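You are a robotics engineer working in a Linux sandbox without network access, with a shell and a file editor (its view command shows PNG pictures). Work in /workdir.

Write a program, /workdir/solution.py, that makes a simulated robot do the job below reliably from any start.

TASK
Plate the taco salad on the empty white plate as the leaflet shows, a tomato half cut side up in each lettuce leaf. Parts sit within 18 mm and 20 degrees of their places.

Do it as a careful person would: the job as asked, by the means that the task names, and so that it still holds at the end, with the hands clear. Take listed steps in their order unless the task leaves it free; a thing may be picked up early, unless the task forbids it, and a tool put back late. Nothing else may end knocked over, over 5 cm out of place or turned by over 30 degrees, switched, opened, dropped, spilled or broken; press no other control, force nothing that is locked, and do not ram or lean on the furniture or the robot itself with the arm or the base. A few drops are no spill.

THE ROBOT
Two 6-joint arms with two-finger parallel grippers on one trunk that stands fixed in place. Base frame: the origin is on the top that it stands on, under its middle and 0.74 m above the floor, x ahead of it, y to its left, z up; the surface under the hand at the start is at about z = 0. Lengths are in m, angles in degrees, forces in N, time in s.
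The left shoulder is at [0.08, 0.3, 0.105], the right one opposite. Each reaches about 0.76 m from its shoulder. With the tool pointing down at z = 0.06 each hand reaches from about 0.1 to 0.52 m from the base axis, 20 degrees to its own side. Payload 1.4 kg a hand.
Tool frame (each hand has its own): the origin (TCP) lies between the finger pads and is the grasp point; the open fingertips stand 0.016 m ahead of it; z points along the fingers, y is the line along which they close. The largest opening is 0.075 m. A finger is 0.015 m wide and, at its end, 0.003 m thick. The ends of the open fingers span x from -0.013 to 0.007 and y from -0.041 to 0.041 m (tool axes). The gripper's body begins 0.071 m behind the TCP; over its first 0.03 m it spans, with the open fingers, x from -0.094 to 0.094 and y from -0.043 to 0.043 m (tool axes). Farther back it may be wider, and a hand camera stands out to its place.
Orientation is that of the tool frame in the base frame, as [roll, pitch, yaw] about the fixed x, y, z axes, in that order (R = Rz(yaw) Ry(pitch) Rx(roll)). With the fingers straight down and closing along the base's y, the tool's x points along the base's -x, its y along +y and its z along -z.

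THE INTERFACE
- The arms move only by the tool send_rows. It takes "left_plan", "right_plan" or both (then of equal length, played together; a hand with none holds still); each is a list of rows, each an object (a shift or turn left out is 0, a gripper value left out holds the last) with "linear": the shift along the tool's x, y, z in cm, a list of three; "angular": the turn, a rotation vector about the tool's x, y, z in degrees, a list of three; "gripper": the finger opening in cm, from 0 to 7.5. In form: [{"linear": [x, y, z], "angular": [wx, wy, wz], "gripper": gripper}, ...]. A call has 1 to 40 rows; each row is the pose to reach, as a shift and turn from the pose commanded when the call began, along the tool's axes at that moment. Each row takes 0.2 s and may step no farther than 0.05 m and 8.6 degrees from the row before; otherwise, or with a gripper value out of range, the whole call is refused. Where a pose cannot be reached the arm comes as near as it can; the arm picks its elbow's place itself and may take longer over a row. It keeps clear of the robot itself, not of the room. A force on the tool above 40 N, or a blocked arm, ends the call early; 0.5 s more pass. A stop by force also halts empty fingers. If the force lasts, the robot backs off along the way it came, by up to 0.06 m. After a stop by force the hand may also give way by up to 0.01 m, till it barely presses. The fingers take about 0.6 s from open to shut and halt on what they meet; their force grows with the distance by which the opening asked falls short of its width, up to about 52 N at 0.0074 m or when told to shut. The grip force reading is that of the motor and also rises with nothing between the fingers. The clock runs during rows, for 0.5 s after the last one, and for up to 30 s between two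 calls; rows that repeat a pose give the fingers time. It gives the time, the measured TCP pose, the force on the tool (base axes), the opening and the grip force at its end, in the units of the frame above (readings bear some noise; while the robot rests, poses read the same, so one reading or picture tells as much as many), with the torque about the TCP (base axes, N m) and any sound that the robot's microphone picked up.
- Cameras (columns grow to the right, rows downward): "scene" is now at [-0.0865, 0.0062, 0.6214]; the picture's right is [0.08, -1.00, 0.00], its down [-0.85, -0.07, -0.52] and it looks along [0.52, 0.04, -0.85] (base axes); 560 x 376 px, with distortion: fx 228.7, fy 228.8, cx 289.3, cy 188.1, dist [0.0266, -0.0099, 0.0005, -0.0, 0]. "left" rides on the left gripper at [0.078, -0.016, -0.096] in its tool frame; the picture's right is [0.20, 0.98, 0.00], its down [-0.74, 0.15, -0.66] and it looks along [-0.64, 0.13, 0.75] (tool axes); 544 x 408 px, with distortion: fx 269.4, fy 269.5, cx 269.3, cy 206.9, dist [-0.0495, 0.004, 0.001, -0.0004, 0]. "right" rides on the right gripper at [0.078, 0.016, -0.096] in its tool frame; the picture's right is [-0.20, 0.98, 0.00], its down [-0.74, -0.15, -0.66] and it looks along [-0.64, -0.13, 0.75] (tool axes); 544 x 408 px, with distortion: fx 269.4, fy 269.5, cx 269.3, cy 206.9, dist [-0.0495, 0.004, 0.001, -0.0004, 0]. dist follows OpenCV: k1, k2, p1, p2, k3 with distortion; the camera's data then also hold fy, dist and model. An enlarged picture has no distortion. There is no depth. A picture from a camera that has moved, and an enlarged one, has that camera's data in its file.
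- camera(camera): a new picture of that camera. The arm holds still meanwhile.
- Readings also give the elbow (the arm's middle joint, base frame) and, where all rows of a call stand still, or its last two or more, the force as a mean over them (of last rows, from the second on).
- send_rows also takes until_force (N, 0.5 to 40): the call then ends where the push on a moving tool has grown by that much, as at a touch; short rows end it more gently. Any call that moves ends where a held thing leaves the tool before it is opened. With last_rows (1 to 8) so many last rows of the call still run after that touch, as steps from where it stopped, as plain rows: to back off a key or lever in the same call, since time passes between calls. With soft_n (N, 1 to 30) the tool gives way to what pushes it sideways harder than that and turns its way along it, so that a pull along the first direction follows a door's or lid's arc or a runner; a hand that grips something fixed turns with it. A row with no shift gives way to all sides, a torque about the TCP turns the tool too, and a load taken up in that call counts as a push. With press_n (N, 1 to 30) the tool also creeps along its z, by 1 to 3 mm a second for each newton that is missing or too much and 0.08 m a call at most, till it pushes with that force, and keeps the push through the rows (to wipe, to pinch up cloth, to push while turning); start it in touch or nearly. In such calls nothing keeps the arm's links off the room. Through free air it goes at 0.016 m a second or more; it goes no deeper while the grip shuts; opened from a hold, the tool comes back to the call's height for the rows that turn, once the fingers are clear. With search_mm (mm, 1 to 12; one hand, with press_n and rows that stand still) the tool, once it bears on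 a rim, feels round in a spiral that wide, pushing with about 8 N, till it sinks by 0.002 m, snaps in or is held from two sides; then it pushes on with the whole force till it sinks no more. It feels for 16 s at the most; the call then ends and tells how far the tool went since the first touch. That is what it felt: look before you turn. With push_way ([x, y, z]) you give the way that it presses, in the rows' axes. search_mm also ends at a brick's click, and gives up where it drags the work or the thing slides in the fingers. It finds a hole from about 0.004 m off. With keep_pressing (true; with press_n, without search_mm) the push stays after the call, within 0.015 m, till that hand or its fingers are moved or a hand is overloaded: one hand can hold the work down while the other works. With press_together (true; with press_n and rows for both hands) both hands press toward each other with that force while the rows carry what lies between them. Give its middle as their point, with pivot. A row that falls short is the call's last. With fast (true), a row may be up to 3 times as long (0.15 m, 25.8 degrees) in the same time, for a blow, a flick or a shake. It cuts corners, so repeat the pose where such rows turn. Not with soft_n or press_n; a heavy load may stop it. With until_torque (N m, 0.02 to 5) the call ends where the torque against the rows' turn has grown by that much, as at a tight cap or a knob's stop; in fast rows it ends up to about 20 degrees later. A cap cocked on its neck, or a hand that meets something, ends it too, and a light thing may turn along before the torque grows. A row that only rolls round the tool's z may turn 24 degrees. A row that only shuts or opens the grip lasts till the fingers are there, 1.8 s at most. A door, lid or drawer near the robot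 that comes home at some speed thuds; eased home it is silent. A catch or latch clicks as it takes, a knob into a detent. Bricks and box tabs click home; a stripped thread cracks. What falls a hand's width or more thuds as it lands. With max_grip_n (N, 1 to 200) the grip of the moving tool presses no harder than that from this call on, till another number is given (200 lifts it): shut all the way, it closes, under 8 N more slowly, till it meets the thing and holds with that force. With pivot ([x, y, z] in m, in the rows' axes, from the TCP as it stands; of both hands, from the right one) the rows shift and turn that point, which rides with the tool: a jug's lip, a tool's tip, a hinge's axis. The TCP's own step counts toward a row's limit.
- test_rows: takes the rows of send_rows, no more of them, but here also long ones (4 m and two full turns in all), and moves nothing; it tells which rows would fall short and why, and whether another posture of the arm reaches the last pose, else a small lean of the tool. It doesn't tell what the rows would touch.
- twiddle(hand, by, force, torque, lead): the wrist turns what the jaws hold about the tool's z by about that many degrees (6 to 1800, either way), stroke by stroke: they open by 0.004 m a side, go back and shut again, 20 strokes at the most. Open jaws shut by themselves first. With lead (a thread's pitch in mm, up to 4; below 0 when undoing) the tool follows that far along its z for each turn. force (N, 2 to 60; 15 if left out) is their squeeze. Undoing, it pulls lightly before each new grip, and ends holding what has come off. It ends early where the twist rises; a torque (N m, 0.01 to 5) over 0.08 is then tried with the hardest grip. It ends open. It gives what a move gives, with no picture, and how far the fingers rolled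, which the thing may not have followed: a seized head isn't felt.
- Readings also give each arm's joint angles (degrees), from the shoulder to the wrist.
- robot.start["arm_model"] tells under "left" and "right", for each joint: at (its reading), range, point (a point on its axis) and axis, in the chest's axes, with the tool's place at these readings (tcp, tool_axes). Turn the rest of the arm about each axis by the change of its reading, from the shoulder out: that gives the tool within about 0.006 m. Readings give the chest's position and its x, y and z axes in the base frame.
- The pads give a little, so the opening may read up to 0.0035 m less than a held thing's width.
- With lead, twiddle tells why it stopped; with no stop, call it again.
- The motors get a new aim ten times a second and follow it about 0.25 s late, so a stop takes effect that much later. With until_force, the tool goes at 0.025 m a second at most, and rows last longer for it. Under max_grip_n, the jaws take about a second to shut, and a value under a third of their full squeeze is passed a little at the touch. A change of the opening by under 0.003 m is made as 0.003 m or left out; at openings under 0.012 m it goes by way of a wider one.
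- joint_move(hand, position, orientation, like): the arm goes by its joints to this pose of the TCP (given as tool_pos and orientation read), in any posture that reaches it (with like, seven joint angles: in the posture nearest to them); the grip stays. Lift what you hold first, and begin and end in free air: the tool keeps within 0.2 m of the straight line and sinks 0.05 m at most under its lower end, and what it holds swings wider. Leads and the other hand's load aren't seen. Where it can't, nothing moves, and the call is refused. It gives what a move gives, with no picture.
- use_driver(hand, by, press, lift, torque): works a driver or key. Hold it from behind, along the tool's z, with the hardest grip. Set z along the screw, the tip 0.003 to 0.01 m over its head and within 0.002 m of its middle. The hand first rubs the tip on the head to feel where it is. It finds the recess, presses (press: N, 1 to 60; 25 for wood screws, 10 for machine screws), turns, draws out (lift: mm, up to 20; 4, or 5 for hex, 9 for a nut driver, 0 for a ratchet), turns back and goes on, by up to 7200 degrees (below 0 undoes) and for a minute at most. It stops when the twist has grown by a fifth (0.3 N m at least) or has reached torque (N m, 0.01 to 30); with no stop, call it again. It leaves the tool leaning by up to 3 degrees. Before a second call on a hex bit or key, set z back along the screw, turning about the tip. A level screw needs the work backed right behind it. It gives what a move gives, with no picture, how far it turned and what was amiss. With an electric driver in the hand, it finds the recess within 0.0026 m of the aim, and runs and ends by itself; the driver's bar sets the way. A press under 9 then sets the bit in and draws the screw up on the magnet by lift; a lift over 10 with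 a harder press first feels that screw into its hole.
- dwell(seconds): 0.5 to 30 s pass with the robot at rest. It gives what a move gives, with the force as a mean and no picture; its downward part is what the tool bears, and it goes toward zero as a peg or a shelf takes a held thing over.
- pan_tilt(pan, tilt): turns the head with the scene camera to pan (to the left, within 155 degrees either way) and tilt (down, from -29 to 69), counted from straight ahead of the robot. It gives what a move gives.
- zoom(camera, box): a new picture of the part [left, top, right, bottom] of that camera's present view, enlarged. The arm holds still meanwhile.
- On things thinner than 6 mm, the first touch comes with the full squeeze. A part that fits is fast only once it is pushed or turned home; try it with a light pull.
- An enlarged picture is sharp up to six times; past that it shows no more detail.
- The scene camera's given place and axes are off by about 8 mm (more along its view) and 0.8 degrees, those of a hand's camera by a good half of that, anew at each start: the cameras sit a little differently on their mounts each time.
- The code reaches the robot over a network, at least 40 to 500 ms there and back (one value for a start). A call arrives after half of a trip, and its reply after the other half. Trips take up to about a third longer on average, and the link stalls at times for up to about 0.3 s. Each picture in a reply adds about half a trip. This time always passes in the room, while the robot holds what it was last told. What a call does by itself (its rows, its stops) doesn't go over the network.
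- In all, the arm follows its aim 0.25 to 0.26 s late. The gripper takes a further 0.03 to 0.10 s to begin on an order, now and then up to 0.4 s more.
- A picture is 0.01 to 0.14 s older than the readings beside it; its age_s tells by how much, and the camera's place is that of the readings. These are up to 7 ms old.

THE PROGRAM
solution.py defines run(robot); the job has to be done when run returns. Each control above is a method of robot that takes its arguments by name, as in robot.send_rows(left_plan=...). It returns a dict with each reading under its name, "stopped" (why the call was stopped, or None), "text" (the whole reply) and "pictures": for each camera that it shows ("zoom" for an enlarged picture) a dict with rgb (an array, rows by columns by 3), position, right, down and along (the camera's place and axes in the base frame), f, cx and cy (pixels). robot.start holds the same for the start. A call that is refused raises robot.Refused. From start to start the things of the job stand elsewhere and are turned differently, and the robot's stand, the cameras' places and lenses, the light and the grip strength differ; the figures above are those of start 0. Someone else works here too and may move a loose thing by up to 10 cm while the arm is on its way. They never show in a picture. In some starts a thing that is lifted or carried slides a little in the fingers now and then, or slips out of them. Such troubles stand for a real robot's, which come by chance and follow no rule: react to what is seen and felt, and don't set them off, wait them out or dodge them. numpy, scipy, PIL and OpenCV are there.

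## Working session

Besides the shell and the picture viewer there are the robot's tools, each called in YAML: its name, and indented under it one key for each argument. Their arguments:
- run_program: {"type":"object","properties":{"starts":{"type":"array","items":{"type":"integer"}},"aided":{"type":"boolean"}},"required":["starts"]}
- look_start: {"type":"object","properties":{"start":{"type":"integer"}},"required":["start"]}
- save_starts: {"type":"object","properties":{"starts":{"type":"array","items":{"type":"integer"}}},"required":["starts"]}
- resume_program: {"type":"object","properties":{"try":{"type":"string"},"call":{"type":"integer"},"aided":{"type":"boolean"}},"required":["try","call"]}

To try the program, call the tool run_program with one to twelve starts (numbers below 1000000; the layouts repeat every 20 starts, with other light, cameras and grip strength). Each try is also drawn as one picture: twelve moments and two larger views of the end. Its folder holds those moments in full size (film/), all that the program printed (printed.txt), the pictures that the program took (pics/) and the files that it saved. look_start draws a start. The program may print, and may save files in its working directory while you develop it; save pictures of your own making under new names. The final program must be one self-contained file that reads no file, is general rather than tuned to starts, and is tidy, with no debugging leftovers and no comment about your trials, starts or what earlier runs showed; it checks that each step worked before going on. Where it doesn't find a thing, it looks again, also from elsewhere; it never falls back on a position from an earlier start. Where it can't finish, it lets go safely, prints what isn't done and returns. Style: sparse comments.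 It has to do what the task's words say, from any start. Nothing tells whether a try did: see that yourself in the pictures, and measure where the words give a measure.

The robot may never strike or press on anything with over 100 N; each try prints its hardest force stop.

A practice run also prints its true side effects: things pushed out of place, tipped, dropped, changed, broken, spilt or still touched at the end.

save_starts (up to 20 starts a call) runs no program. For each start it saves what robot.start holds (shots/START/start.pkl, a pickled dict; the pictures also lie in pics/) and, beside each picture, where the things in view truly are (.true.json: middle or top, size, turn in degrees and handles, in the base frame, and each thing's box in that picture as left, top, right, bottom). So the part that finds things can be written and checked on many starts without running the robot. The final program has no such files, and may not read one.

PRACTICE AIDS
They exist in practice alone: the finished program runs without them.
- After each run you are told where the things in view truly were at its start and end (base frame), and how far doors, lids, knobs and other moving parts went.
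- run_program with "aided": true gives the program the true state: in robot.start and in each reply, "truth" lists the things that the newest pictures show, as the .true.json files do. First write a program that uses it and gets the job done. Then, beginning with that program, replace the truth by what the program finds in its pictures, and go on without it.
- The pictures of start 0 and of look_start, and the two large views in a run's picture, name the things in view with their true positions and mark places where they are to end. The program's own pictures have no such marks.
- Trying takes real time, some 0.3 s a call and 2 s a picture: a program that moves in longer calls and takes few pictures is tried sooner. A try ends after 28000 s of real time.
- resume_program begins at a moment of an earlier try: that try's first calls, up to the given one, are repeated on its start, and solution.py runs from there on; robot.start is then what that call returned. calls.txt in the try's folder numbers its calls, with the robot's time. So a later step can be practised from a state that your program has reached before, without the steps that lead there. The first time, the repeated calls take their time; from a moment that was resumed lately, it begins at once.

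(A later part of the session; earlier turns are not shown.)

```bash
cd /workdir; cat src/a_base.py src/b_arm.py
```

```text
"""Plates the taco salad as the leaflet shows."""
import contextlib

import cv2
import numpy as np
from scipy.optimize import least_squares
from scipy.spatial.transform import Rotation

DEG = np.pi / 180
UP = np.array([0.0, 0.0, 1.0])
DOWN = np.diag([-1.0, 1.0, -1.0])


# ---------------------------------------------------------------- geometry

def rot(vector):
    vector = np.asarray(vector, float)
    if vector.ndim == 1:
        return cv2.Rodrigues(vector)[0]
    return Rotation.from_rotvec(vector).as_matrix()


def rotvec(matrix):
    return Rotation.from_matrix(matrix).as_rotvec()


def rot_z(angle):
    return rot(np.multiply.outer(angle, UP))


def pose(R=None, p=(0.0, 0.0, 0.0)):
    R, p = np.eye(3) if R is None else R, np.asarray(p, float)
    T = np.zeros(np.broadcast_shapes(R.shape[:-2], p.shape[:-1]) + (4, 4))
    T[..., :3, :3], T[..., :3, 3], T[..., 3, 3] = R, p, 1.0
    return T


def inv(T):
    return np.linalg.inv(T)


def apply(T, points):
    moved = points @ T[..., :3, :3].swapaxes(-1, -2)
    return moved + (T[:3, 3] if T.ndim == 2 else T[..., None, :3, 3])


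def shifted(T, by):
    return pose(p=by) @ T


def nudged(T, x):
    """T shifted by x[:3] and turned about its own origin by x[3:6], both in base axes."""
    return pose(rot(x[..., 3:6]) @ T[:3, :3], T[:3, 3] + x[..., :3])


def wrap(angle, period=2 * np.pi):
    return (angle + period / 2) % period - period / 2


def heading(angle):
    return np.stack([np.cos(angle), np.sin(angle), np.zeros_like(angle)], -1)


def swing(axis):
    """The shortest turn that takes the vertical to this axis."""
    across = np.cross(UP, axis)
    size = np.linalg.norm(across, axis=-1, keepdims=True)
    return across / np.maximum(size, 1e-9) * np.arctan2(size, axis[..., 2:])


def tilt_of(T):
    return np.arccos(np.clip(T[..., 2, 2], -1, 1))


def yaw_of(T):
    R = rot(-swing(T[:3, 2])) @ T[:3, :3]
    return np.arctan2(R[1, 0], R[0, 0])


def levelled(T):
    return pose(rot_z(yaw_of(T)), T[:3, 3])


def turn_from(T, poses):
    return 0.0 if T is None else np.linalg.norm(rotvec(poses[..., :3, :3] @ T[:3, :3].T), axis=-1)


def gap(a, b):
    """The distance between two poses, seen from above."""
    return np.linalg.norm(a[:2, 3] - b[:2, 3])


def ring(a, z, b=None, count=48):
    t = np.linspace(0, 2 * np.pi, count, endpoint=False)
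    return np.stack([a * np.cos(t), (a if b is None else b) * np.sin(t), np.full(count, z)], 1)


class View:
    """A picture with its camera's lens and pose."""
    height_doubt = 0  #D

    def __init__(self, picture, white=None):
        self.rgb, self.white = picture['rgb'], white
        self.size = np.array(self.rgb.shape[1::-1])
        self.focal = np.array([picture['f'], picture.get('fy', picture['f'])])
        self.centre = np.array([picture['cx'], picture['cy']])
        self.dist = np.array(picture.get('dist', np.zeros(5)), float)
        axes = np.array([picture['right'], picture['down'], picture['along']]).T
        self.given = self.T = pose(rot(rotvec(axes)), picture['position'])
        self.blocked, self.height_doubt = np.zeros(self.rgb.shape[:2], bool), 0.0

    def flat(self, points, T=None):
        """Base-frame points on the camera's image plane at unit depth."""
        T = self.T if T is None else T
        local = (points - T[:3, 3]) @ T[:3, :3]
        return local[..., :2] / np.maximum(local[..., 2:], 0.01)

    def project(self, points, T=None):
        xy = self.flat(points, T)
        x, y = xy[..., 0], xy[..., 1]
        r2 = np.minimum(x * x + y * y, 2.5)
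        k1, k2, p1, p2, k3 = self.dist
        radial = 1 + r2 * (k1 + r2 * (k2 + r2 * k3))
        bent = np.stack([x * radial + 2 * p1 * x * y + p2 * (r2 + 2 * x * x),
                         y * radial + 2 * p2 * x * y + p1 * (r2 + 2 * y * y)], -1)
        return bent * self.focal + self.centre

    def unbend(self, pixels):
        xy = (np.asarray(pixels, float).reshape(-1, 1, 2) - self.centre) / self.focal
        return cv2.undistortPoints(xy, np.eye(3), self.dist)[:, 0]

    def rays(self, pixels):
        xy = self.unbend(pixels)
        return np.c_[xy, np.ones(len(xy))] @ self.T[:3, :3].T

    def on_level(self, pixels, z):
        rays = self.rays(pixels)
        return self.T[:3, 3] + rays * (z - self.T[2, 3]) / np.minimum(rays[:, 2:], -0.02)

    def lift(self, points, rise):
        """The shift that raises these points by so much along their lines of sight."""
        sight = self.T[:3, 3] - points
        return sight * rise / sight[..., 2:]

    def box(self, points):
        pixels = self.project(points)
        low = np.clip(pixels.min(0), 0, self.size - 40)
        return [int(edge) for edge in (*low, *np.clip(pixels.max(0), low + 40, self.size))]

    def cover(self, points):
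        """The pixels that the convex hull of these points covers."""
        mask = np.zeros(self.rgb.shape[:2], np.uint8)
        pixels = np.clip(self.project(points), -8000, 8000).round().astype(np.int32)
        return cv2.fillConvexPoly(mask, cv2.convexHull(pixels), 1).astype(bool)


# -------------------------------------------------------------- kinematics

class Chain:
    """Forward and closed-form inverse kinematics of one arm."""

    USED = [0, 1, 3, 4, 5, 6]
    SQUARE = np.array([0, 0, 90, 90, 90, 0]) * DEG

    def __init__(self, start, side):
        model = start['arm_model'][side]
        chest = pose(np.array(start['chest axes']).T, start['chest position'])
        self.at = np.radians(model['at'])[self.USED]
        self.limits = np.radians(model['range'])[self.USED]
        self.points = apply(chest, np.array(model['point'])[self.USED])
        axes = np.array(model['axis'])[self.USED] @ chest[:3, :3].T
        self.axes = axes / np.linalg.norm(axes, axis=1, keepdims=True)
        self.tool = chest @ pose(rot(rotvec(np.array(model['tool_axes']).T)), model['tcp'])

        links = self.links(self.SQUARE)
        points = np.array([apply(T, p) for T, p in zip(links, self.points)])
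        axes = np.array([T[:3, :3] @ a for T, a in zip(links, self.axes)])
        self.signs = np.sign(axes.sum(1))
        self.base = points[0] * [1, 1, 0]
        wrist = np.array([points[5, 0], points[5, 1], points[4, 2]])
        self.wrist = apply(inv(links[-1] @ self.tool), wrist)
        plane = [complex(p[0] - self.base[0], p[2]) for p in (*points[1:4], wrist)]
        self.shoulder, (self.upper, self.fore, self.last) = plane[0], np.diff(plane)

    def links(self, q):
        T, result = np.eye(4), []
        for R, p in zip(rot(self.axes * (q - self.at)[:, None]), self.points):
            T = T @ pose(R, p - R @ p)
            result.append(T)
        return result

    def forward(self, q):
        return self.links(q)[-1] @ self.tool

    def azimuth(self, T):
        w = T[..., :3, :3] @ self.wrist + T[..., :3, 3] - self.base
        return np.arctan2(w[..., 1], w[..., 0])

    def inverse(self, T):
        w = T[..., :3, :3] @ self.wrist + T[..., :3, 3] - self.base
        azimuth = np.arctan2(w[..., 1], w[..., 0])
        R = rot_z(-azimuth) @ T[..., :3, :3] @ DOWN
        pitch = np.arctan2(R[..., 0, 2], R[..., 2, 2])
        sway = -np.arcsin(np.clip(R[..., 1, 2], -1, 1))
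        roll = np.arctan2(R[..., 1, 0], R[..., 1, 1])
        span = np.hypot(w[..., 0], w[..., 1]) + 1j * w[..., 2] - self.last * np.exp(-1j * pitch) - self.shoulder
        a, b = abs(self.upper), abs(self.fore)
        bend = np.arccos(np.clip((abs(span) ** 2 - a * a - b * b) / (2 * a * b), -1, 1))
        lift = np.angle(self.upper * (a + b * np.exp(-1j * bend)) / span)
        elbow = bend - np.angle(self.upper / self.fore)
        turns = np.stack([azimuth, lift, elbow, pitch - lift - elbow, sway, roll], -1)
        return self.SQUARE + self.signs * turns

    def margin(self, q):
        return np.minimum(q - self.limits[:, 0], self.limits[:, 1] - q).min(-1)


# -------------------------------------------------------------------- arms

TOUCH = 0.45


class Trouble(Exception):
    pass


class OutOfReach(Trouble):
    pass


def finger_points(opening, side):
    """The corners of a finger's sections, from its tip to its root."""
    z = np.r_[0.016, 0.006, np.arange(-0.004, -0.045, -0.005), -0.052, -0.06]
    back = np.interp(z, (-0.06, -0.036, -0.004, 0.016), (-0.052, -0.039, -0.02, -0.008))
    front = np.interp(z, (-0.06, -0.047, -0.004, 0.016), (0.014, 0.011, 0.007, 0.006))
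    thick = np.interp(z, (-0.06, -0.016, 0.016), (0.023, 0.007, 0.003))
    corners = (back, 0 * z), (back, thick), ((back + front) / 2, thick), (front, thick), (front, 0 * z)
    return np.vstack([np.c_[x, side * (opening / 2 + out), z] for x, out in corners])


RAIL = np.array([[x, y, -0.071] for x in np.linspace(-0.09, 0.016, 5) for y in (-0.06, 0, 0.06)])
BODY = np.vstack([RAIL] + [[[x, y, z] for y in (-0.032, 0, 0.032)]
                           for x, z in ((0.066, -0.08), (0.1, -0.1), (-0.125, -0.15), (-0.16, -0.15))])


def rows_for(poses, shift, turn):
    """How many rows of this length each step between these poses takes."""
    steps = inv(poses[:-1]) @ poses[1:]
    return np.maximum(np.linalg.norm(steps[:, :3, 3], axis=1) / shift, turn_from(np.eye(4), steps) / turn)


class Head:
    """The scene camera."""

    def __init__(self, robot):
        self.robot, self.seat, self.white, self.view = robot, np.eye(4), None, None

    def look(self):
        self.view = View(self.robot.camera(camera='scene')['pictures']['scene'], self.white)
        self.view.T = self.view.given @ self.seat
        return self.view

    def zoom(self, points):
        view = View(self.robot.zoom(camera='scene', box=self.view.box(points))['pictures']['zoom'], self.white)
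        view.T = self.view.given @ self.seat @ inv(self.view.given) @ view.given
        return view


class Arm:
    """One arm. Poses given to it and read from it are true ones, by its calibration."""

    def __init__(self, robot, side):
        self.robot, self.side = robot, side
        self.chain = Chain(robot.start, side)
        self.outward = np.sign(self.chain.base[1])
        self.offsets, self.errors = np.zeros(6), []
        self.take(robot.start)
        self.aim = self.read
        self.lens = View(robot.start['pictures'][side])
        self.mount = self.lens.T = inv(self.read) @ self.lens.given
        self.seat, self.white = np.eye(4), None
        self.reserve = 4 * DEG
        self.parked = False

    def take(self, reply):
        R = Rotation.from_euler('xyz', reply[self.side + '_orientation'], degrees=True).as_matrix()
        self.read = pose(R, reply[self.side + '_tool_pos'])
        self.width, self.squeeze = reply[self.side + '_gripper_width'], reply[self.side + '_grasp_force']
        self.reply = reply  #D

    def true_pose(self, read, offsets):
        q = self.chain.inverse(read)
        return self.chain.forward(q + offsets) @ inv(self.chain.forward(q)) @ read

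    def error_at(self, T):
        """What the calibration is off by here, going by the errors seen nearby."""
        return sum((np.multiply.outer(np.exp(-((T[..., :2, 3] - spot) ** 2).sum(-1) / 0.2 ** 2), error)
                    for spot, error in self.errors), np.zeros(3))

    def correct(self, error):
        """Notes that the hand is this far from where it was reckoned."""
        self.errors.append((self.true_pose(self.read, self.offsets)[:2, 3], error))

    def reckon(self, read):
        T = self.true_pose(read, self.offsets)
        return shifted(T, self.error_at(T))

    @property
    def tool(self):
        return self.reckon(self.read)

    def settle(self):
        """Waits till the arm has stopped swaying."""
        for _ in range(5):
            before = self.read
            self.take(self.robot.dwell(seconds=0.5))
            if np.linalg.norm((self.read - before)[:3, 3]) < 0.0015:
                return

    def look(self, points=None):
        """A view from the hand, enlarged on these points if any are given."""
        self.settle()
        if points is None:
            picture = self.robot.camera(camera=self.side)['pictures'][self.side]
        else:
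            box = self.lens.box(apply(inv(self.tool @ self.seat), points))
            picture = self.robot.zoom(camera=self.side, box=box)['pictures']['zoom']
        view = View(picture, self.white)
        view.T, view.height_doubt = self.tool @ self.seat @ inv(self.read) @ view.given, 0.005
        if self.white is not None:
            own = view.cover(apply(self.tool, RAIL))
            for side in (-1, 1):
                own |= view.cover(apply(self.tool, finger_points(self.width, side)))
            dark = (blurred(view.rgb, 0.8) / self.white).max(2) < 0.3
            view.blocked = grown(grown(own, view.focal[0] / 40) & dark, view.focal[0] / 130)
        return view

    def slack(self, T):
        """How far the wrist and the elbow, and how far all joints, stay from their limits. A straight arm sways."""
        q = self.chain.inverse(shifted(T, -self.error_at(T)))
        stretch = np.minimum(self.chain.limits[3, 1] - np.maximum(q[..., 3], q[..., 3] - self.offsets[3] - DEG),
                             (q[..., 2] - 20 * DEG) / 3) - self.reserve
        rest = np.minimum(self.chain.margin(q), self.chain.margin(q - self.offsets)) - 3 * DEG
        return stretch, np.minimum(stretch, rest)

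    def leaned(self, T):
        """The poses T, leaned outward just as far as the wrist needs to reach them."""
        result = T.reshape(-1, 4, 4).copy()
        for _ in range(110):
            short = self.slack(result)[0] < 0
            if not short.any():
                break
            axis = heading(self.chain.azimuth(result[short]) - np.pi / 2)
            result[short, :3, :3] = rot(axis * DEG / 2) @ result[short, :3, :3]
        return result.reshape(T.shape)

    def between(self, A, B):
        """Close-set poses from A to B, along a line that keeps off the arm's foot."""
        t = np.linspace(0, 1, 60)
        ends = []
        for T in (A, B):
            x, y, z = T[:3, 3] - self.chain.base
            local = pose(rot_z(-np.arctan2(y, x)) @ T[:3, :3] @ DOWN)
            ends.append(np.r_[np.arctan2(y, x), np.hypot(x, y), z, yaw_of(local), swing(local[:3, 2])])
        (a0, r0), (a1, r1) = ends[0][:2], ends[1][:2]
        mix = ends[0] + np.outer(t, ends[1] - ends[0])
        sweep = np.clip(abs(a1 - a0), 1e-4, 3.0)
        radius = r0 * r1 * np.sin(sweep) / (r0 * np.sin(t * sweep) + r1 * np.sin((1 - t) * sweep))
        radius = np.maximum(radius, min(r0, r1, 0.26))
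        R = rot_z(mix[:, 0]) @ rot(mix[:, 4:]) @ rot_z(mix[:, 3]) @ DOWN
        return pose(R, self.chain.base + heading(mix[:, 0]) * radius[:, None] + np.outer(mix[:, 2], UP))

    def rows(self, poses):
        steps = inv(self.aim) @ np.array(poses)
        turns = rotvec(steps[:, :3, :3])
        for before, turn in zip(turns, turns[1:]):
            if np.linalg.norm(turn - before) > np.pi:
                turn *= 1 - 2 * np.pi / np.linalg.norm(turn)
        return [{'linear': (T[:3, 3] * 100).tolist(), 'angular': np.degrees(turn).tolist()}
                for T, turn in zip(steps, turns)]

    def send(self, poses, grip=None, **options):
        """Plays these poses, given as the motors read them. Tells whether all were played."""
        for first in range(0, len(poses), 40):
            rows = self.rows(poses[first:first + 40])
            if grip is not None:
                rows = [dict(row, gripper=float(np.clip(grip * 100, 0, 7.5))) for row in rows]
            reply = self.robot.send_rows(**{self.side + '_plan': rows}, **options)
            self.take(reply)
            if reply['stopped'] or 'out of reach' in reply['text']:
                log('  SHORT', [line for line in reply['text'].split('\n') if 'out of reach' in line])  #D
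                self.aim = self.read
                return False
            self.aim = poses[first + len(rows) - 1]
        return True

    def trace(self, goals):
        """Close-set poses through these goals, and the joints' readings at them."""
        starts = (self.reckon(self.aim), *goals)
        path = self.leaned(np.concatenate([self.between(A, B) for A, B in zip(starts, goals)]))
        error = self.error_at(shifted(path, -self.error_at(path)))
        return path, self.chain.inverse(shifted(path, -error)) - self.offsets

    def reaches(self, *goals):
        """Whether the arm gets through these poses without meeting the robot."""
        q = self.trace(goals)[1]
        rows = self.rows([self.chain.forward(row) for row in q[np.linspace(0, len(q) - 1, 36).astype(int)]])
        return 'fall short' not in self.robot.test_rows(**{self.side + '_plan': rows})['text']

    def move(self, *goals, speed=0.2, grip=None):
        """Goes through these poses with a soft start and stop. Tells whether it got there."""
        path, q = self.trace(goals)
        elbow = np.abs(np.diff(q[:, 2])) / np.sin(q[1:, 2].clip(0.3, np.pi / 2)) / (0.8 * speed)
        along = np.r_[0, np.cumsum(np.maximum(rows_for(path, 0.2 * speed, 7.5 * DEG), elbow) + 1e-9)]
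        self.parked = False
        for count in range(int(along[-1]) + 3, 2 * int(along[-1]) + 20):
            pace = np.minimum(1, np.minimum(0.4 * (np.arange(count) + 1), 0.25 * (count - np.arange(count))))
            marks = np.cumsum(pace) / pace.sum() * along[-1]
            joints = np.stack([np.interp(marks, along, joint) for joint in q.T], 1)
            poses = np.array([self.aim] + [self.chain.forward(row) for row in joints])
            if rows_for(poses, 0.049, 8.4 * DEG).max() < 1:
                break
        return self.send(poses[1:], grip)

    def approach(self, goal, back):
        """Comes slowly onto the goal, taking out the error that shows shortly before it. It presses on nothing."""
        near = shifted(goal, back)
        if not self.move(near, speed=0.1):
            return False
        self.settle()
        miss = self.tool[:3, 3] - near[:3, 3]
        log('  miss', miss * 1e3, np.degrees(rotvec(self.tool[:3, :3] @ near[:3, :3].T)), level=2)  #D
        if turn_from(near, self.tool) > 8 * DEG:
            self.reserve += 2 * DEG
            return False
        if np.linalg.norm(miss) > 0.018 or not self.move(shifted(goal, -miss), speed=0.04):
            return False
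        rest = self.tool[:3, 3] - goal[:3, 3]
        log('  at', rest * 1e3, self.reply[self.side + '_contact_force'], self.reply['stopped'], level=2)  #D
        if np.hypot(*rest[:2]) > 0.007 or rest[2] > 0.012:
            log('  blocked', rest * 1e3)  #D
            self.move(shifted(self.tool, 0.001 * UP - miss), speed=0.04)
            return False
        if np.abs(rest).max() > 0.0025:
            self.move(shifted(goal, -miss - np.clip(rest, -0.004, 0.004)), speed=0.04)
            log('  miss', miss * 1e3, rest * 1e3, 'then', (self.tool[:3, 3] - goal[:3, 3]) * 1e3)  #D
        high = self.tool[2, 3] - goal[2, 3]
        if high > 0.0035:
            self.move(shifted(goal, [-miss[0], -miss[1], high + 0.001]), speed=0.04)
            log('  relieved', round(high * 1e3, 1), (self.tool[:3, 3] - goal[:3, 3]) * 1e3)  #D
        return True

    def grip(self, opening, **options):
        self.send([self.aim], opening, **options)

    def pinch(self, width):
        """Closes on soft food by the gripper's least step, begun just off it: a step from a touch would crush it."""
        clear = width + 0.0012
        for steps in (2, 1, 1, 1, 1, 1):
            self.grip(clear + 0.003 * steps)
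            for _ in range(steps + 1):
                if self.squeeze < TOUCH:
                    self.grip(self.width - 0.0024)
            if self.squeeze > 1.25:
                return
            log('  touch', self.width * 1e3, self.squeeze)  #D
            clear = self.width + 0.001 + 0.0006 * self.squeeze

    def release(self):
        self.grip(np.clip(self.width + 0.009, 0.016, 0.075))
        self.send([self.aim], max_grip_n=200)

    def folded(self, azimuth, radius=0.17):
        """A pose over the table with the hand turned sideways, so that it stands out least."""
        return pose(rot_z(azimuth - self.outward * np.pi / 2) @ DOWN,
                    self.chain.base + radius * heading(azimuth) + 0.15 * UP)
```

```bash
cd /workdir; cat src/e_table.py src/d_calib.py
```

```text
# --------------------------------------------------------------- the table

STOCK = {'bowl': 1, 'salsa': 1, 'sour cream': 1, 'leaf': 3, 'lime': 2, 'tomato': 3}
SEEDS = {'bowl': ('green', 300, 0.04), 'salsa': ('ripe', 350, 0.03), 'sour cream': ('blue', 100, 0.027),
         'leaf': ('leafy', 700, 0.018), 'lime': ('leafy', 300, 0.016), 'tomato': ('scarlet', 130, 0.015)}
TIPPING = {'bowl': 0.08, 'salsa': 0.08, 'sour cream': 0.08, 'leaf': 0.12, 'lime': 0.15, 'tomato': 0.4}
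TILES = [[(0, 1), (0, -1), (-0.7, -1), (-0.7, 1), (-1, 0)], [(0, -2), (0, 2), (-1, -2), (-1, 2), (1, -1.5), (1, 1.5)]]
LEAF_FLOOR = 0.003
# A part that has slipped from the fingers may lie this high, on top of another.
PERCHES = (0.0, 0.018, 0.034)


class Part:
    def __init__(self, kind, T, doubt=0.0, perch=0.0):
        self.kind, self.T, self.doubt, self.perch = kind, T, doubt, perch
        self.stops = self.snags = 0
        self.seen, self.verdict = None, (0.0, 0.0)  #D

    @property
    def points(self):
        return apply(self.T, SHAPES[self.kind])

    def surroundings(self, margin):
        return np.vstack([self.points + step for step in ring(margin, 0, count=4)])


def tipping_cost(kind, tilt):
    usual = tilt / TIPPING[kind]
    if kind == 'tomato':
        return np.interp(tilt / DEG, (0, 58, 75, 160, 175), (0, 0.02, 0.25, 0.25, 0.06))
    return 0.008 * np.minimum(usual, 4) + (0 if kind == 'lime' else 0.05 * np.maximum(usual - 4, 0) ** 2)


def mirrored(T, eye):
    """The other pose of a tomato half that has the same outline: its cut face turned toward the eye, or away."""
    face = apply(T, 0.008 * UP)
    sight = (face - eye) / np.linalg.norm(face - eye)
    axis = T[:3, 2] - 2 * (T[:3, 2] @ sight) * sight
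    other = pose(rot(swing(axis)), face - 0.008 * axis)
    rise = Part('tomato', other).points[:, 2].min() - Part('tomato', T).points[:, 2].min()
    return shifted(other, -rise * sight / sight[2])


def holds(leaf, T):
    return leaf.kind == 'leaf' and np.linalg.norm(apply(inv(leaf.T), T[:3, 3])[:2] / (0.036, 0.018)) < 1


def resting(kind, T, level):
    """The poses T, raised or lowered till the part stands on this level."""
    return shifted(T, np.multiply.outer(level - apply(T, SHAPES[kind])[..., 2].min(-1), UP))


class Table:
    """What is known of the things on the table."""

    def __init__(self, head):
        self.head, self.parts, self.disproved, self.fallen = head, [], [], set()
        self.plate = self.leaflet = self.facing = None

    @property
    def layout(self):
        return pose(rot_z(self.facing), self.plate)

    def on_plate(self, T):
        return gap(T, pose(p=self.plate)) < 0.135

    def missing(self):
        return [kind for kind, count in STOCK.items() if sum(part.kind == kind for part in self.parts) < count]

    def ground(self, matcher, kind, T):
        """The height of what a part stands on, and how unsure that is."""
        if self.on_plate(T):
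            return FLOOR + LEAF_FLOOR * (kind == 'tomato' and any(holds(part, T) for part in self.parts)), 0.002
        if kind in ('bowl', 'salsa', 'sour cream'):
            return 0.004, 0.004
        around = apply(T, SHAPES[kind] * [1.3, 1.3, 0]) * [1, 1, 0]
        pale = (matcher.at('white', pose(), around) > 0).sum()
        wood = (matcher.at('wood', pose(), around) > 0).sum()
        return (BOARD if pale > 2 * wood else 0.0), (0.002 if min(pale, wood) < 0.1 * (pale + wood) else 0.004)

    def level(self, matcher, kind, T, perch):
        level, unsure = (perch, 0.007) if perch else self.ground(matcher, kind, T)
        return level, np.hypot(unsure, matcher.view.height_doubt)

    def fit(self, matcher, kind, T, reach, lean=np.eye(3), perch=0.0):
        """A standing part's pose near T, and the verdict on it. It has this lean unless another fits far better."""
        eye = matcher.view.T[:3, 3]
        matcher.hide([part for part in self.parts if not holds(part, T) and not holds(Part(kind, T), part.T)
                      and 0.03 < gap(part.T, T) < 0.16
                      and np.linalg.norm(part.T[:3, 3] - eye) < np.linalg.norm(T[:3, 3] - eye)])
        start = T

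        def cost(poses):
            rise = apply(poses, SHAPES[kind][::3])[..., 2].min(1) - level
            astray = np.linalg.norm(poses[:, :2, 3] - start[:2, 3], axis=1) / (2 * reach)
            return (matcher.misfit(kind, poses) + 0.02 * (rise / unsure) ** 2 + 0.01 * astray ** 2
                    + tipping_cost(kind, tilt_of(poses)))

        tip = TIPPING[kind]
        level, unsure = self.level(matcher, kind, T, perch)
        if reach > 0.008:
            grid = shifted(T, np.mgrid[-7:8, -7:8, :1].reshape(3, -1).T * reach / 3)
            T = grid[(cost(grid) - 0.4 * matcher.in_sight(kind, grid)).argmin()]
        T = search(cost, T, [0.005, 0.005, 0.002, tip, tip, 0.2], 12)
        if kind == 'bowl':
            turned = T @ pose(rot_z(np.arange(48) * 7.5 * DEG))
            T = turned[cost(turned).argmin()]
        level, unsure = self.level(matcher, kind, T, perch)
        guesses = [T, mirrored(T, eye)] if kind == 'tomato' and tilt_of(T) > 0.4 else [T]
        fits = np.array([search(cost, guess, [0.002, 0.002, 0.002, tip / 2, tip / 2, 0.05], 10) for guess in guesses])
        tipped = fits[cost(fits).argmin()]
        plain = pose(lean @ rot_z(yaw_of(tipped)), tipped[:3, 3])
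        plain = search(cost, resting(kind, plain, level), [0.003, 0.003, 0.002, 0, 0, 0.08], 9)
        costs = cost(np.array([plain, tipped]))
        self.gain = costs[0] - costs[1], tilt_of(tipped)  #D
        T = plain if costs[0] < costs[1] + (0.11 if kind == 'leaf' else 0.07) else tipped
        return T, matcher.verdict(kind, T)

    def track(self, matcher, part, reach, close=False):
        """Finds a known part again near where it was. Tells whether it is there; None if the view doesn't show."""
        matcher.hide([])
        if matcher.in_sight(part.kind, part.T) < 0.3:
            return None
        keep_lean = close and part.kind != 'tomato'
        T, verdict = self.fit(matcher, part.kind, part.T, reach, rot(swing(part.T[:3, 2]) * keep_lean), part.perch)
        for perch in PERCHES if close and part.kind in self.fallen else ():
            guess = shifted(levelled(T), matcher.view.lift(T[:3, 3], perch - part.perch))
            other, misfit = self.fit(matcher, part.kind, guess, reach, perch=perch)
            log('  perch', perch, round(misfit, 2), 'against', part.perch, round(verdict, 2))  #D
            if misfit < min(verdict - 0.03, 0.7):
                T, verdict, part.perch = other, misfit, perch
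        share, expected = matcher.in_sight(part.kind, T), matcher.in_sight(part.kind, part.T)
        part.verdict = verdict, share  #D
        if verdict < 1 and (share > 0.75 or share > 0.45 and (close or gap(T, part.T) > 0.008)):
            part.T = T
            return True
        gone = expected > 0.3 and matcher.verdict(part.kind, part.T) > 1.6 and (verdict > 1.3 or share < 0.12)
        return False if gone else None

    def possible(self, spot):
        ahead, aside, _ = apply(inv(self.leaflet), spot)
        return (ahead < 0 or abs(aside) > 0.26) and 0.06 < np.linalg.norm(spot[:2]) < 0.9 and spot[0] > -0.05

    def detect(self, matchers):
        """Adds the missing parts that show in these views, keeping the best matches of each kind."""
        for kind in self.missing():
            known, tried, cut_off = len(self.parts), set(), []
            room = STOCK[kind] - sum(part.kind == kind for part in self.parts)
            for matcher in matchers * 2 if kind in ('leaf', 'lime', 'tomato') else matchers:
                for spots in self.unexplained(matcher, kind):
                    if (matcher, *spots[1]) not in tried:
                        tried.add((matcher, *spots[1]))
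                        for perch in PERCHES if kind in self.fallen else PERCHES[:1]:
                            cut_off += self.try_at(matcher, kind, spots + matcher.view.lift(spots, perch), perch)
            for part in cut_off:
                if not self.twin(part):
                    spot = part.T[:3, 3]
                    self.try_at(Matcher(self.head.zoom(part.surroundings(0.06)), spot), kind, spot[None], part.perch)
            self.parts[known:] = sorted(self.parts[known:], key=lambda part: part.doubt)[:room]

    def twin(self, part):
        """The known part that lies where this one would."""
        return next((other for other in self.parts
                     if gap(other.T, part.T) < 0.02 and (part.kind, other.kind) != ('tomato', 'leaf')), None)

    def unexplained(self, matcher, kind):
        """For each patch of this kind's colour that no known part covers, its middle and its thickest spot."""
        name, least, height = SEEDS[kind]
        mask = filled(grown(matcher.masks[name], 0.001 * matcher.scale))
        for part in self.parts:
            if part.kind != 'leaf' or kind != 'tomato':
                mask &= ~grown(matcher.view.cover(part.points), 0.003 * matcher.scale)
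        for blob in blobs(mask, least * 1e-6 * matcher.scale ** 2):
            thickest = np.unravel_index(depth_inside(blob).argmax(), blob.shape)[::-1]
            spots = matcher.view.on_level([np.argwhere(blob).mean(0)[::-1], thickest], height)
            if self.possible(spots[0]):
                yield spots

    def try_at(self, matcher, kind, spots, perch):
        """Adds a part that fits near these spots; one that the picture's edge cuts off is given back instead."""
        turns = rot_z(np.arange(24) * 15 * DEG)
        if kind == 'tomato':
            turns = np.concatenate([turns[::2] @ rot([tip, 0, 0]) for tip in (0.0, 0.45, 0.9, 3.0)])
        offsets = np.vstack([ring(radius, 0, count=8) for radius in (0.001, 0.006, 0.013, 0.025)])
        if kind == 'bowl':
            spots = spots - 0.007 * UP
        poses = pose(turns[:, None, None], spots[:, None] + offsets).reshape(-1, 4, 4)
        poses = resting(kind, poses, perch or 0.005)
        matcher.hide([])
        scores = matcher.misfit(kind, poses)
        if scores.min() > 0.85:
            return []
        T, verdict = self.fit(matcher, kind, poses[scores.argmin()], 0.005, perch=perch)
        log('  try', kind, T[:3, 3] * 1e3, round(scores.min(), 2), round(verdict, 2), round(matcher.in_sight(kind, T), 2), level=2)  #D
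        refuted = sum(old.kind == kind and old.perch == perch and gap(old.T, T) < 0.02 for old in self.disproved)
        part = Part(kind, T, verdict + 0.4 * refuted + 0.12 * bool(perch), perch)
        if (np.abs(matcher.view.project(part.points) / matcher.view.size - 0.5) > 0.5).any():
            return [part] if verdict < 1 else []
        twin = self.twin(part)
        around = ring(np.abs(SHAPES[kind]).max() + 0.012, 0) + T[:3, 3] * [1, 1, 0]
        ground = np.fmax(*(matcher.at(name, pose(), around) for name in ('wood', 'white')))
        if verdict < 0.9 and matcher.in_sight(kind, T) > 0.3 and (self.on_plate(T) or (ground > 0).mean() > 0.2):
            part.verdict = verdict, 1  #D
            if twin is None:
                self.parts.append(part)
            elif twin.kind == kind and part.doubt < twin.doubt:
                twin.T, twin.doubt, twin.perch = T, part.doubt, perch
        return []

    def follow_plate(self, view):
        """Takes the plate's place from this view, and with it that of what lies on it. Gives how far it has moved."""
        plate = find_rim(view)[0]
        if plate is None:
            return 0.0
        moved = np.linalg.norm(plate - self.plate)
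        for part in self.parts:
            if moved > 0.006 and self.on_plate(part.T):
                part.T = shifted(part.T, plate - self.plate)
        self.plate = plate
        return moved

    def survey(self):
        """Looks at all parts from the head, and searches the table for those that aren't where they were."""
        self.follow_plate(self.head.look())
        waiting = sorted(self.parts, key=lambda part: part.T[0, 3])
        centres, matchers = [self.plate], []
        while centres:
            centre = centres.pop()
            near = [part for part in waiting if gap(part.T, pose(p=centre)) < 0.2]
            points = [part.surroundings(0.03) for part in near]
            view = self.head.zoom(np.vstack(points + [ring(0.165, 0.02) + centre] * (centre is self.plate)))
            if centre is self.plate:
                self.follow_plate(view)
            matcher = Matcher(view, centre)
            for part in near:
                waiting.remove(part)
                if self.track(matcher, part, 0.005) is False:
                    log('  lost', part.kind, part.T[:3, 3] * 1e3, part.verdict)  #D
                    self.parts.remove(part)
            matchers.append(matcher)
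            centres = [part.T[:3, 3] for part in waiting[:1]]
        known = list(self.parts)
        for tiles in TILES:
            if self.missing() or any(part.doubt > 0.75 for part in self.parts[len(known):]):
                centres = [apply(self.layout, np.array([0.03 + 0.24 * x, 0.27 * y, 0.02])) for x, y in tiles]
                matchers += [Matcher(self.head.zoom(ring(0.2, 0) + centre), centre) for centre in centres]
                self.parts = list(known)
                self.detect(matchers)


# ------------------------------------------------ plate, leaflet, calibration

FLOOR, BOARD = 0.006, 0.007
PLATE_RIM = ring(0.146, 0.0225, count=144)
SHEET = np.array([[0.0, 0.21, 0.003], [0.0, -0.21, 0.003], [0.146, -0.21, 0.266], [0.146, 0.21, 0.266]])
FINGERTIPS = np.array([[0.004, -0.0397, 0.016], [0.004, 0.0397, 0.016]])


def best_on_grid(score, centre, steps, counts):
    axes = [c + s * np.arange(-n, n + 1) for c, s, n in zip(centre, steps, counts)]
    grid = np.stack(np.meshgrid(*axes), -1).reshape(-1, len(axes))
    scores = np.concatenate([score(part) for part in np.array_split(grid, len(grid) // 4000 + 1)])
    return grid[scores.argmax()], scores.max()


def woodiness(view):
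    """High on wood, low on china; not a number on food and on the robot's dark parts."""
    red, green, blue = cv2.split(cv2.GaussianBlur(view.rgb.astype(np.float32), (0, 0), 0.8))
    other = (np.maximum(red, blue) < 45) | (green > 1.1 * red) | (red > 2.2 * green)
    return np.where(grown(other, 2) | view.blocked, np.nan, (red - blue) / (red + blue + 10))


def rim_edges(view, T, plate, reach):
    """Points of the plate's rim, with where they show in the picture and the edge's normal there."""
    points = (PLATE_RIM + plate)[(PLATE_RIM + plate - T[:3, 3]) @ T[:3, 2] > 0.04]
    pixels = view.project(points, T)
    along = view.project(points + np.cross(UP, points - plate) * 0.01, T) - pixels
    normals = along[:, ::-1] * [-1, 1] / (np.linalg.norm(along, axis=1, keepdims=True) + 1e-9)
    steps = np.arange(-reach - 1.25, reach + 1.3, 0.25)
    profile = sample(woodiness(view), pixels[:, None] + steps[:, None] * normals[:, None])
    rise = np.nan_to_num(profile[:, 10:] - profile[:, :-10])
    found = rise.max(1) > 0.12
    return points[found] - plate, (pixels + steps[rise.argmax(1) + 5, None] * normals)[found], normals[found]


def rim_misfit(view, T, plate, edges):
    points, pixels, normals = edges
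    return ((view.project(points + plate, T) - pixels) * normals).sum(1)


def find_rim(view):
    """The plate's middle on the table and the edges of its rim. The camera may be nearer or farther than given."""
    field = woodiness(view)

    def score(spots):
        inner, outer = (sample(field, view.project(np.c_[spots, np.zeros(len(spots))][:, None]
                                                   + ring(r, 0.0225, count=36))) for r in (0.137, 0.156))
        return np.nan_to_num(np.clip(outer - inner, -0.2, 0.2)).mean(1)

    xy, strength = best_on_grid(score, (0.36, 0.0), (0.006, 0.006), (48, 64))
    if strength < 0.08:
        return None, None
    spot, eye = np.r_[xy, 0], view.T[:3, 3] - PLATE_RIM.mean(0)
    for reach in np.array([0.015, 0.007, 0.004]) * view.focal[0] / np.linalg.norm(spot - eye):
        edges = rim_edges(view, view.T, spot, reach)
        spot = least_squares(lambda p: np.r_[rim_misfit(view, view.T, p, edges), p[2] / 0.02], spot, loss='soft_l1').x
    return (eye + (spot - eye) * eye[2] / (eye - spot)[2], edges) if len(edges[0]) > 50 else (None, None)


def find_leaflet(view, plate):
    """The pose of the middle of the leaflet's foot, with x away from the reader, or None."""
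    blue = np.log(cv2.GaussianBlur(view.rgb[..., 2].astype(np.float32), (0, 0), 0.8) + 5)
    sides = np.roll(SHEET, -1, 0) - SHEET
    outline = (SHEET + np.linspace(0.05, 0.95, 12)[:, None, None] * sides).reshape(-1, 3)
    inward = np.tile(np.roll(sides / np.linalg.norm(sides, axis=1, keepdims=True), -1, 0), (12, 1))

    def contrast(rows, band):
        turn = rot_z(rows[:, 2])
        T = pose(turn, plate) @ pose(rot(np.outer(rows[:, 3], [0, 1, 0])), rows[:, :3] * [1, 1, 0])
        inner, outer = (sample(blue, view.project(apply(T, outline + side * band * inward))) for side in (1, -1))
        return np.nan_to_num(np.tanh((inner - outer) / 0.35)).mean(1)

    best, _ = best_on_grid(lambda rows: contrast(rows, 0.01),
                           (0.2, 0, 0, 0), (0.012, 0.015, 4 * DEG, 0), (11, 11, 18, 0))
    for step in (0.004, 0.002, 0.001):
        best, strength = best_on_grid(lambda rows: contrast(rows, 0.003 + step), best,
                                      step * np.array([1, 1, 4, 5]), (5, 4, 4, 3))
    return pose(rot_z(best[2]), plate) @ pose(p=best[:3] * [1, 1, 0]) if strength > 0.45 else None


def table_direction(view, near):
    """The direction square to the table's long edges, close to this one."""
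    wood = colours(view, 300)['wood']
    edge = view.on_level(np.argwhere(wood & ~shrunk(wood, 1))[:, ::-1], 0)
    angles = near + np.arange(-7, 7.1, 0.25) * DEG
    counts = np.array([[np.histogram(edge @ way, np.arange(-1 + phase, 1 + phase - 0.003, 0.006))[0]
                        for phase in (0, 0.002, 0.004)] for way in heading(angles)])
    return angles[(counts ** 3).sum((1, 2)).argmax()]


def fingertips(view, T):
    """Where the tips of the open fingers show against the plate, given the camera's pose in the tool frame."""
    grey = cv2.GaussianBlur(view.rgb.max(2).astype(np.float32), (0, 0), 0.7)
    tips = np.full((2, 2), np.nan)
    for tip, (u, v) in zip(tips, view.project(FINGERTIPS, T).astype(int)):
        window = grey[v - 35:v + 50, u - 35:u + 35]
        dark = window < (np.percentile(window, 3) + np.median(window)) / 2 - 0.1 * np.median(window)
        fingers = [blob for blob in blobs(dark, 60) if blob[-1].any() and not blob[0].any()]
        if fingers:
            rows, columns = np.nonzero(max(fingers, key=np.sum))
            tip[:] = columns[rows <= rows.min() + 2].mean() + u - 35, rows.min() - 0.5 + v - 35
    return tips


def match_rim(view, plate, tcp, spread, reaches):
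    """The plate's rim in a hand's picture, and the shift and turn of the hand that explain it."""
    def moved(x):
        return nudged(pose(p=tcp), x) @ pose(p=-tcp) @ view.T

    x, spread = np.zeros(6), np.repeat(spread, 3)
    for reach in reaches:
        edges = rim_edges(view, moved(x), plate, reach)
        x = least_squares(lambda x: np.r_[rim_misfit(view, moved(x), plate, edges) / 3, x / spread / 3], x,
                          loss='cauchy', f_scale=max(reach / 15, 0.25), x_scale=spread, ftol=1e-3).x
    return edges, x


def plate_colour(view, plate):
    inside = view.cover(ring(0.1, FLOOR) + plate)
    bright = view.rgb.max(2) > 0.7 * np.percentile(view.rgb.max(2)[inside], 80)
    return np.median(view.rgb[inside & bright], 0)


def calibrate(head, rounds):
    """Fits the joints' offsets and the cameras' seats to the plate's rim and the fingertips.

    A round is an arm, its views of the plate with the poses read, and a view from the head."""
    data = []
    for arm, shots, overview in rounds:
        plate, rim = find_rim(overview)
        tips = np.nanmedian([fingertips(view, inv(read) @ view.given) for view, read in shots], 0)
        edges = [match_rim(view, plate, read[:3, 3], (0.02, 0.15), (45, 30, 20, 10, 5, 3))[0] for view, read in shots]
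        data.append((plate, tips, rim, edges))
    per_arm = np.repeat([0.1, 0.035, 0.004, 0.007], [2, 6, 3, 3])
    spread = np.r_[0.005, 0.005, 0.012, [0.01] * 3, np.tile(per_arm, len(rounds))]

    def misfit(x):
        result = [x / spread]
        for (arm, shots, overview), (plate, tips, rim, edges), y in zip(rounds, data, x[6:].reshape(-1, 14)):
            plate, seat = plate + [y[0], y[1], 0], nudged(arm.mount, y[8:]) @ inv(arm.mount)
            T = head.view.given @ nudged(np.eye(4), x[:6]) @ inv(head.view.given) @ overview.given
            result.append(rim_misfit(overview, T, plate, rim) * 60 / overview.focal[0])
            for (view, read), seen in zip(shots, edges):
                T = arm.true_pose(read, y[2:8]) @ seat @ inv(read) @ view.given
                result.append(rim_misfit(view, T, plate, seen) * 0.1)
            result.append(np.nan_to_num(view.project(FINGERTIPS, seat @ inv(read) @ view.given) - tips).ravel())
        return np.concatenate(result)

    fit = least_squares(misfit, np.zeros(len(spread)), x_scale=spread, loss='soft_l1', ftol=1e-4)
    head.seat = nudged(np.eye(4), fit.x[:6])
    for (arm, _, _), y in zip(rounds, fit.x[6:].reshape(-1, 14)):
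        arm.offsets, arm.seat = y[2:8], nudged(arm.mount, y[8:]) @ inv(arm.mount)
    log('calibration', fit.x[:6] * 1e3, [(np.degrees(y[2:8]), y[8:11] * 1e3) for y in fit.x[6:].reshape(-1, 14)], fit.cost)  #D
```

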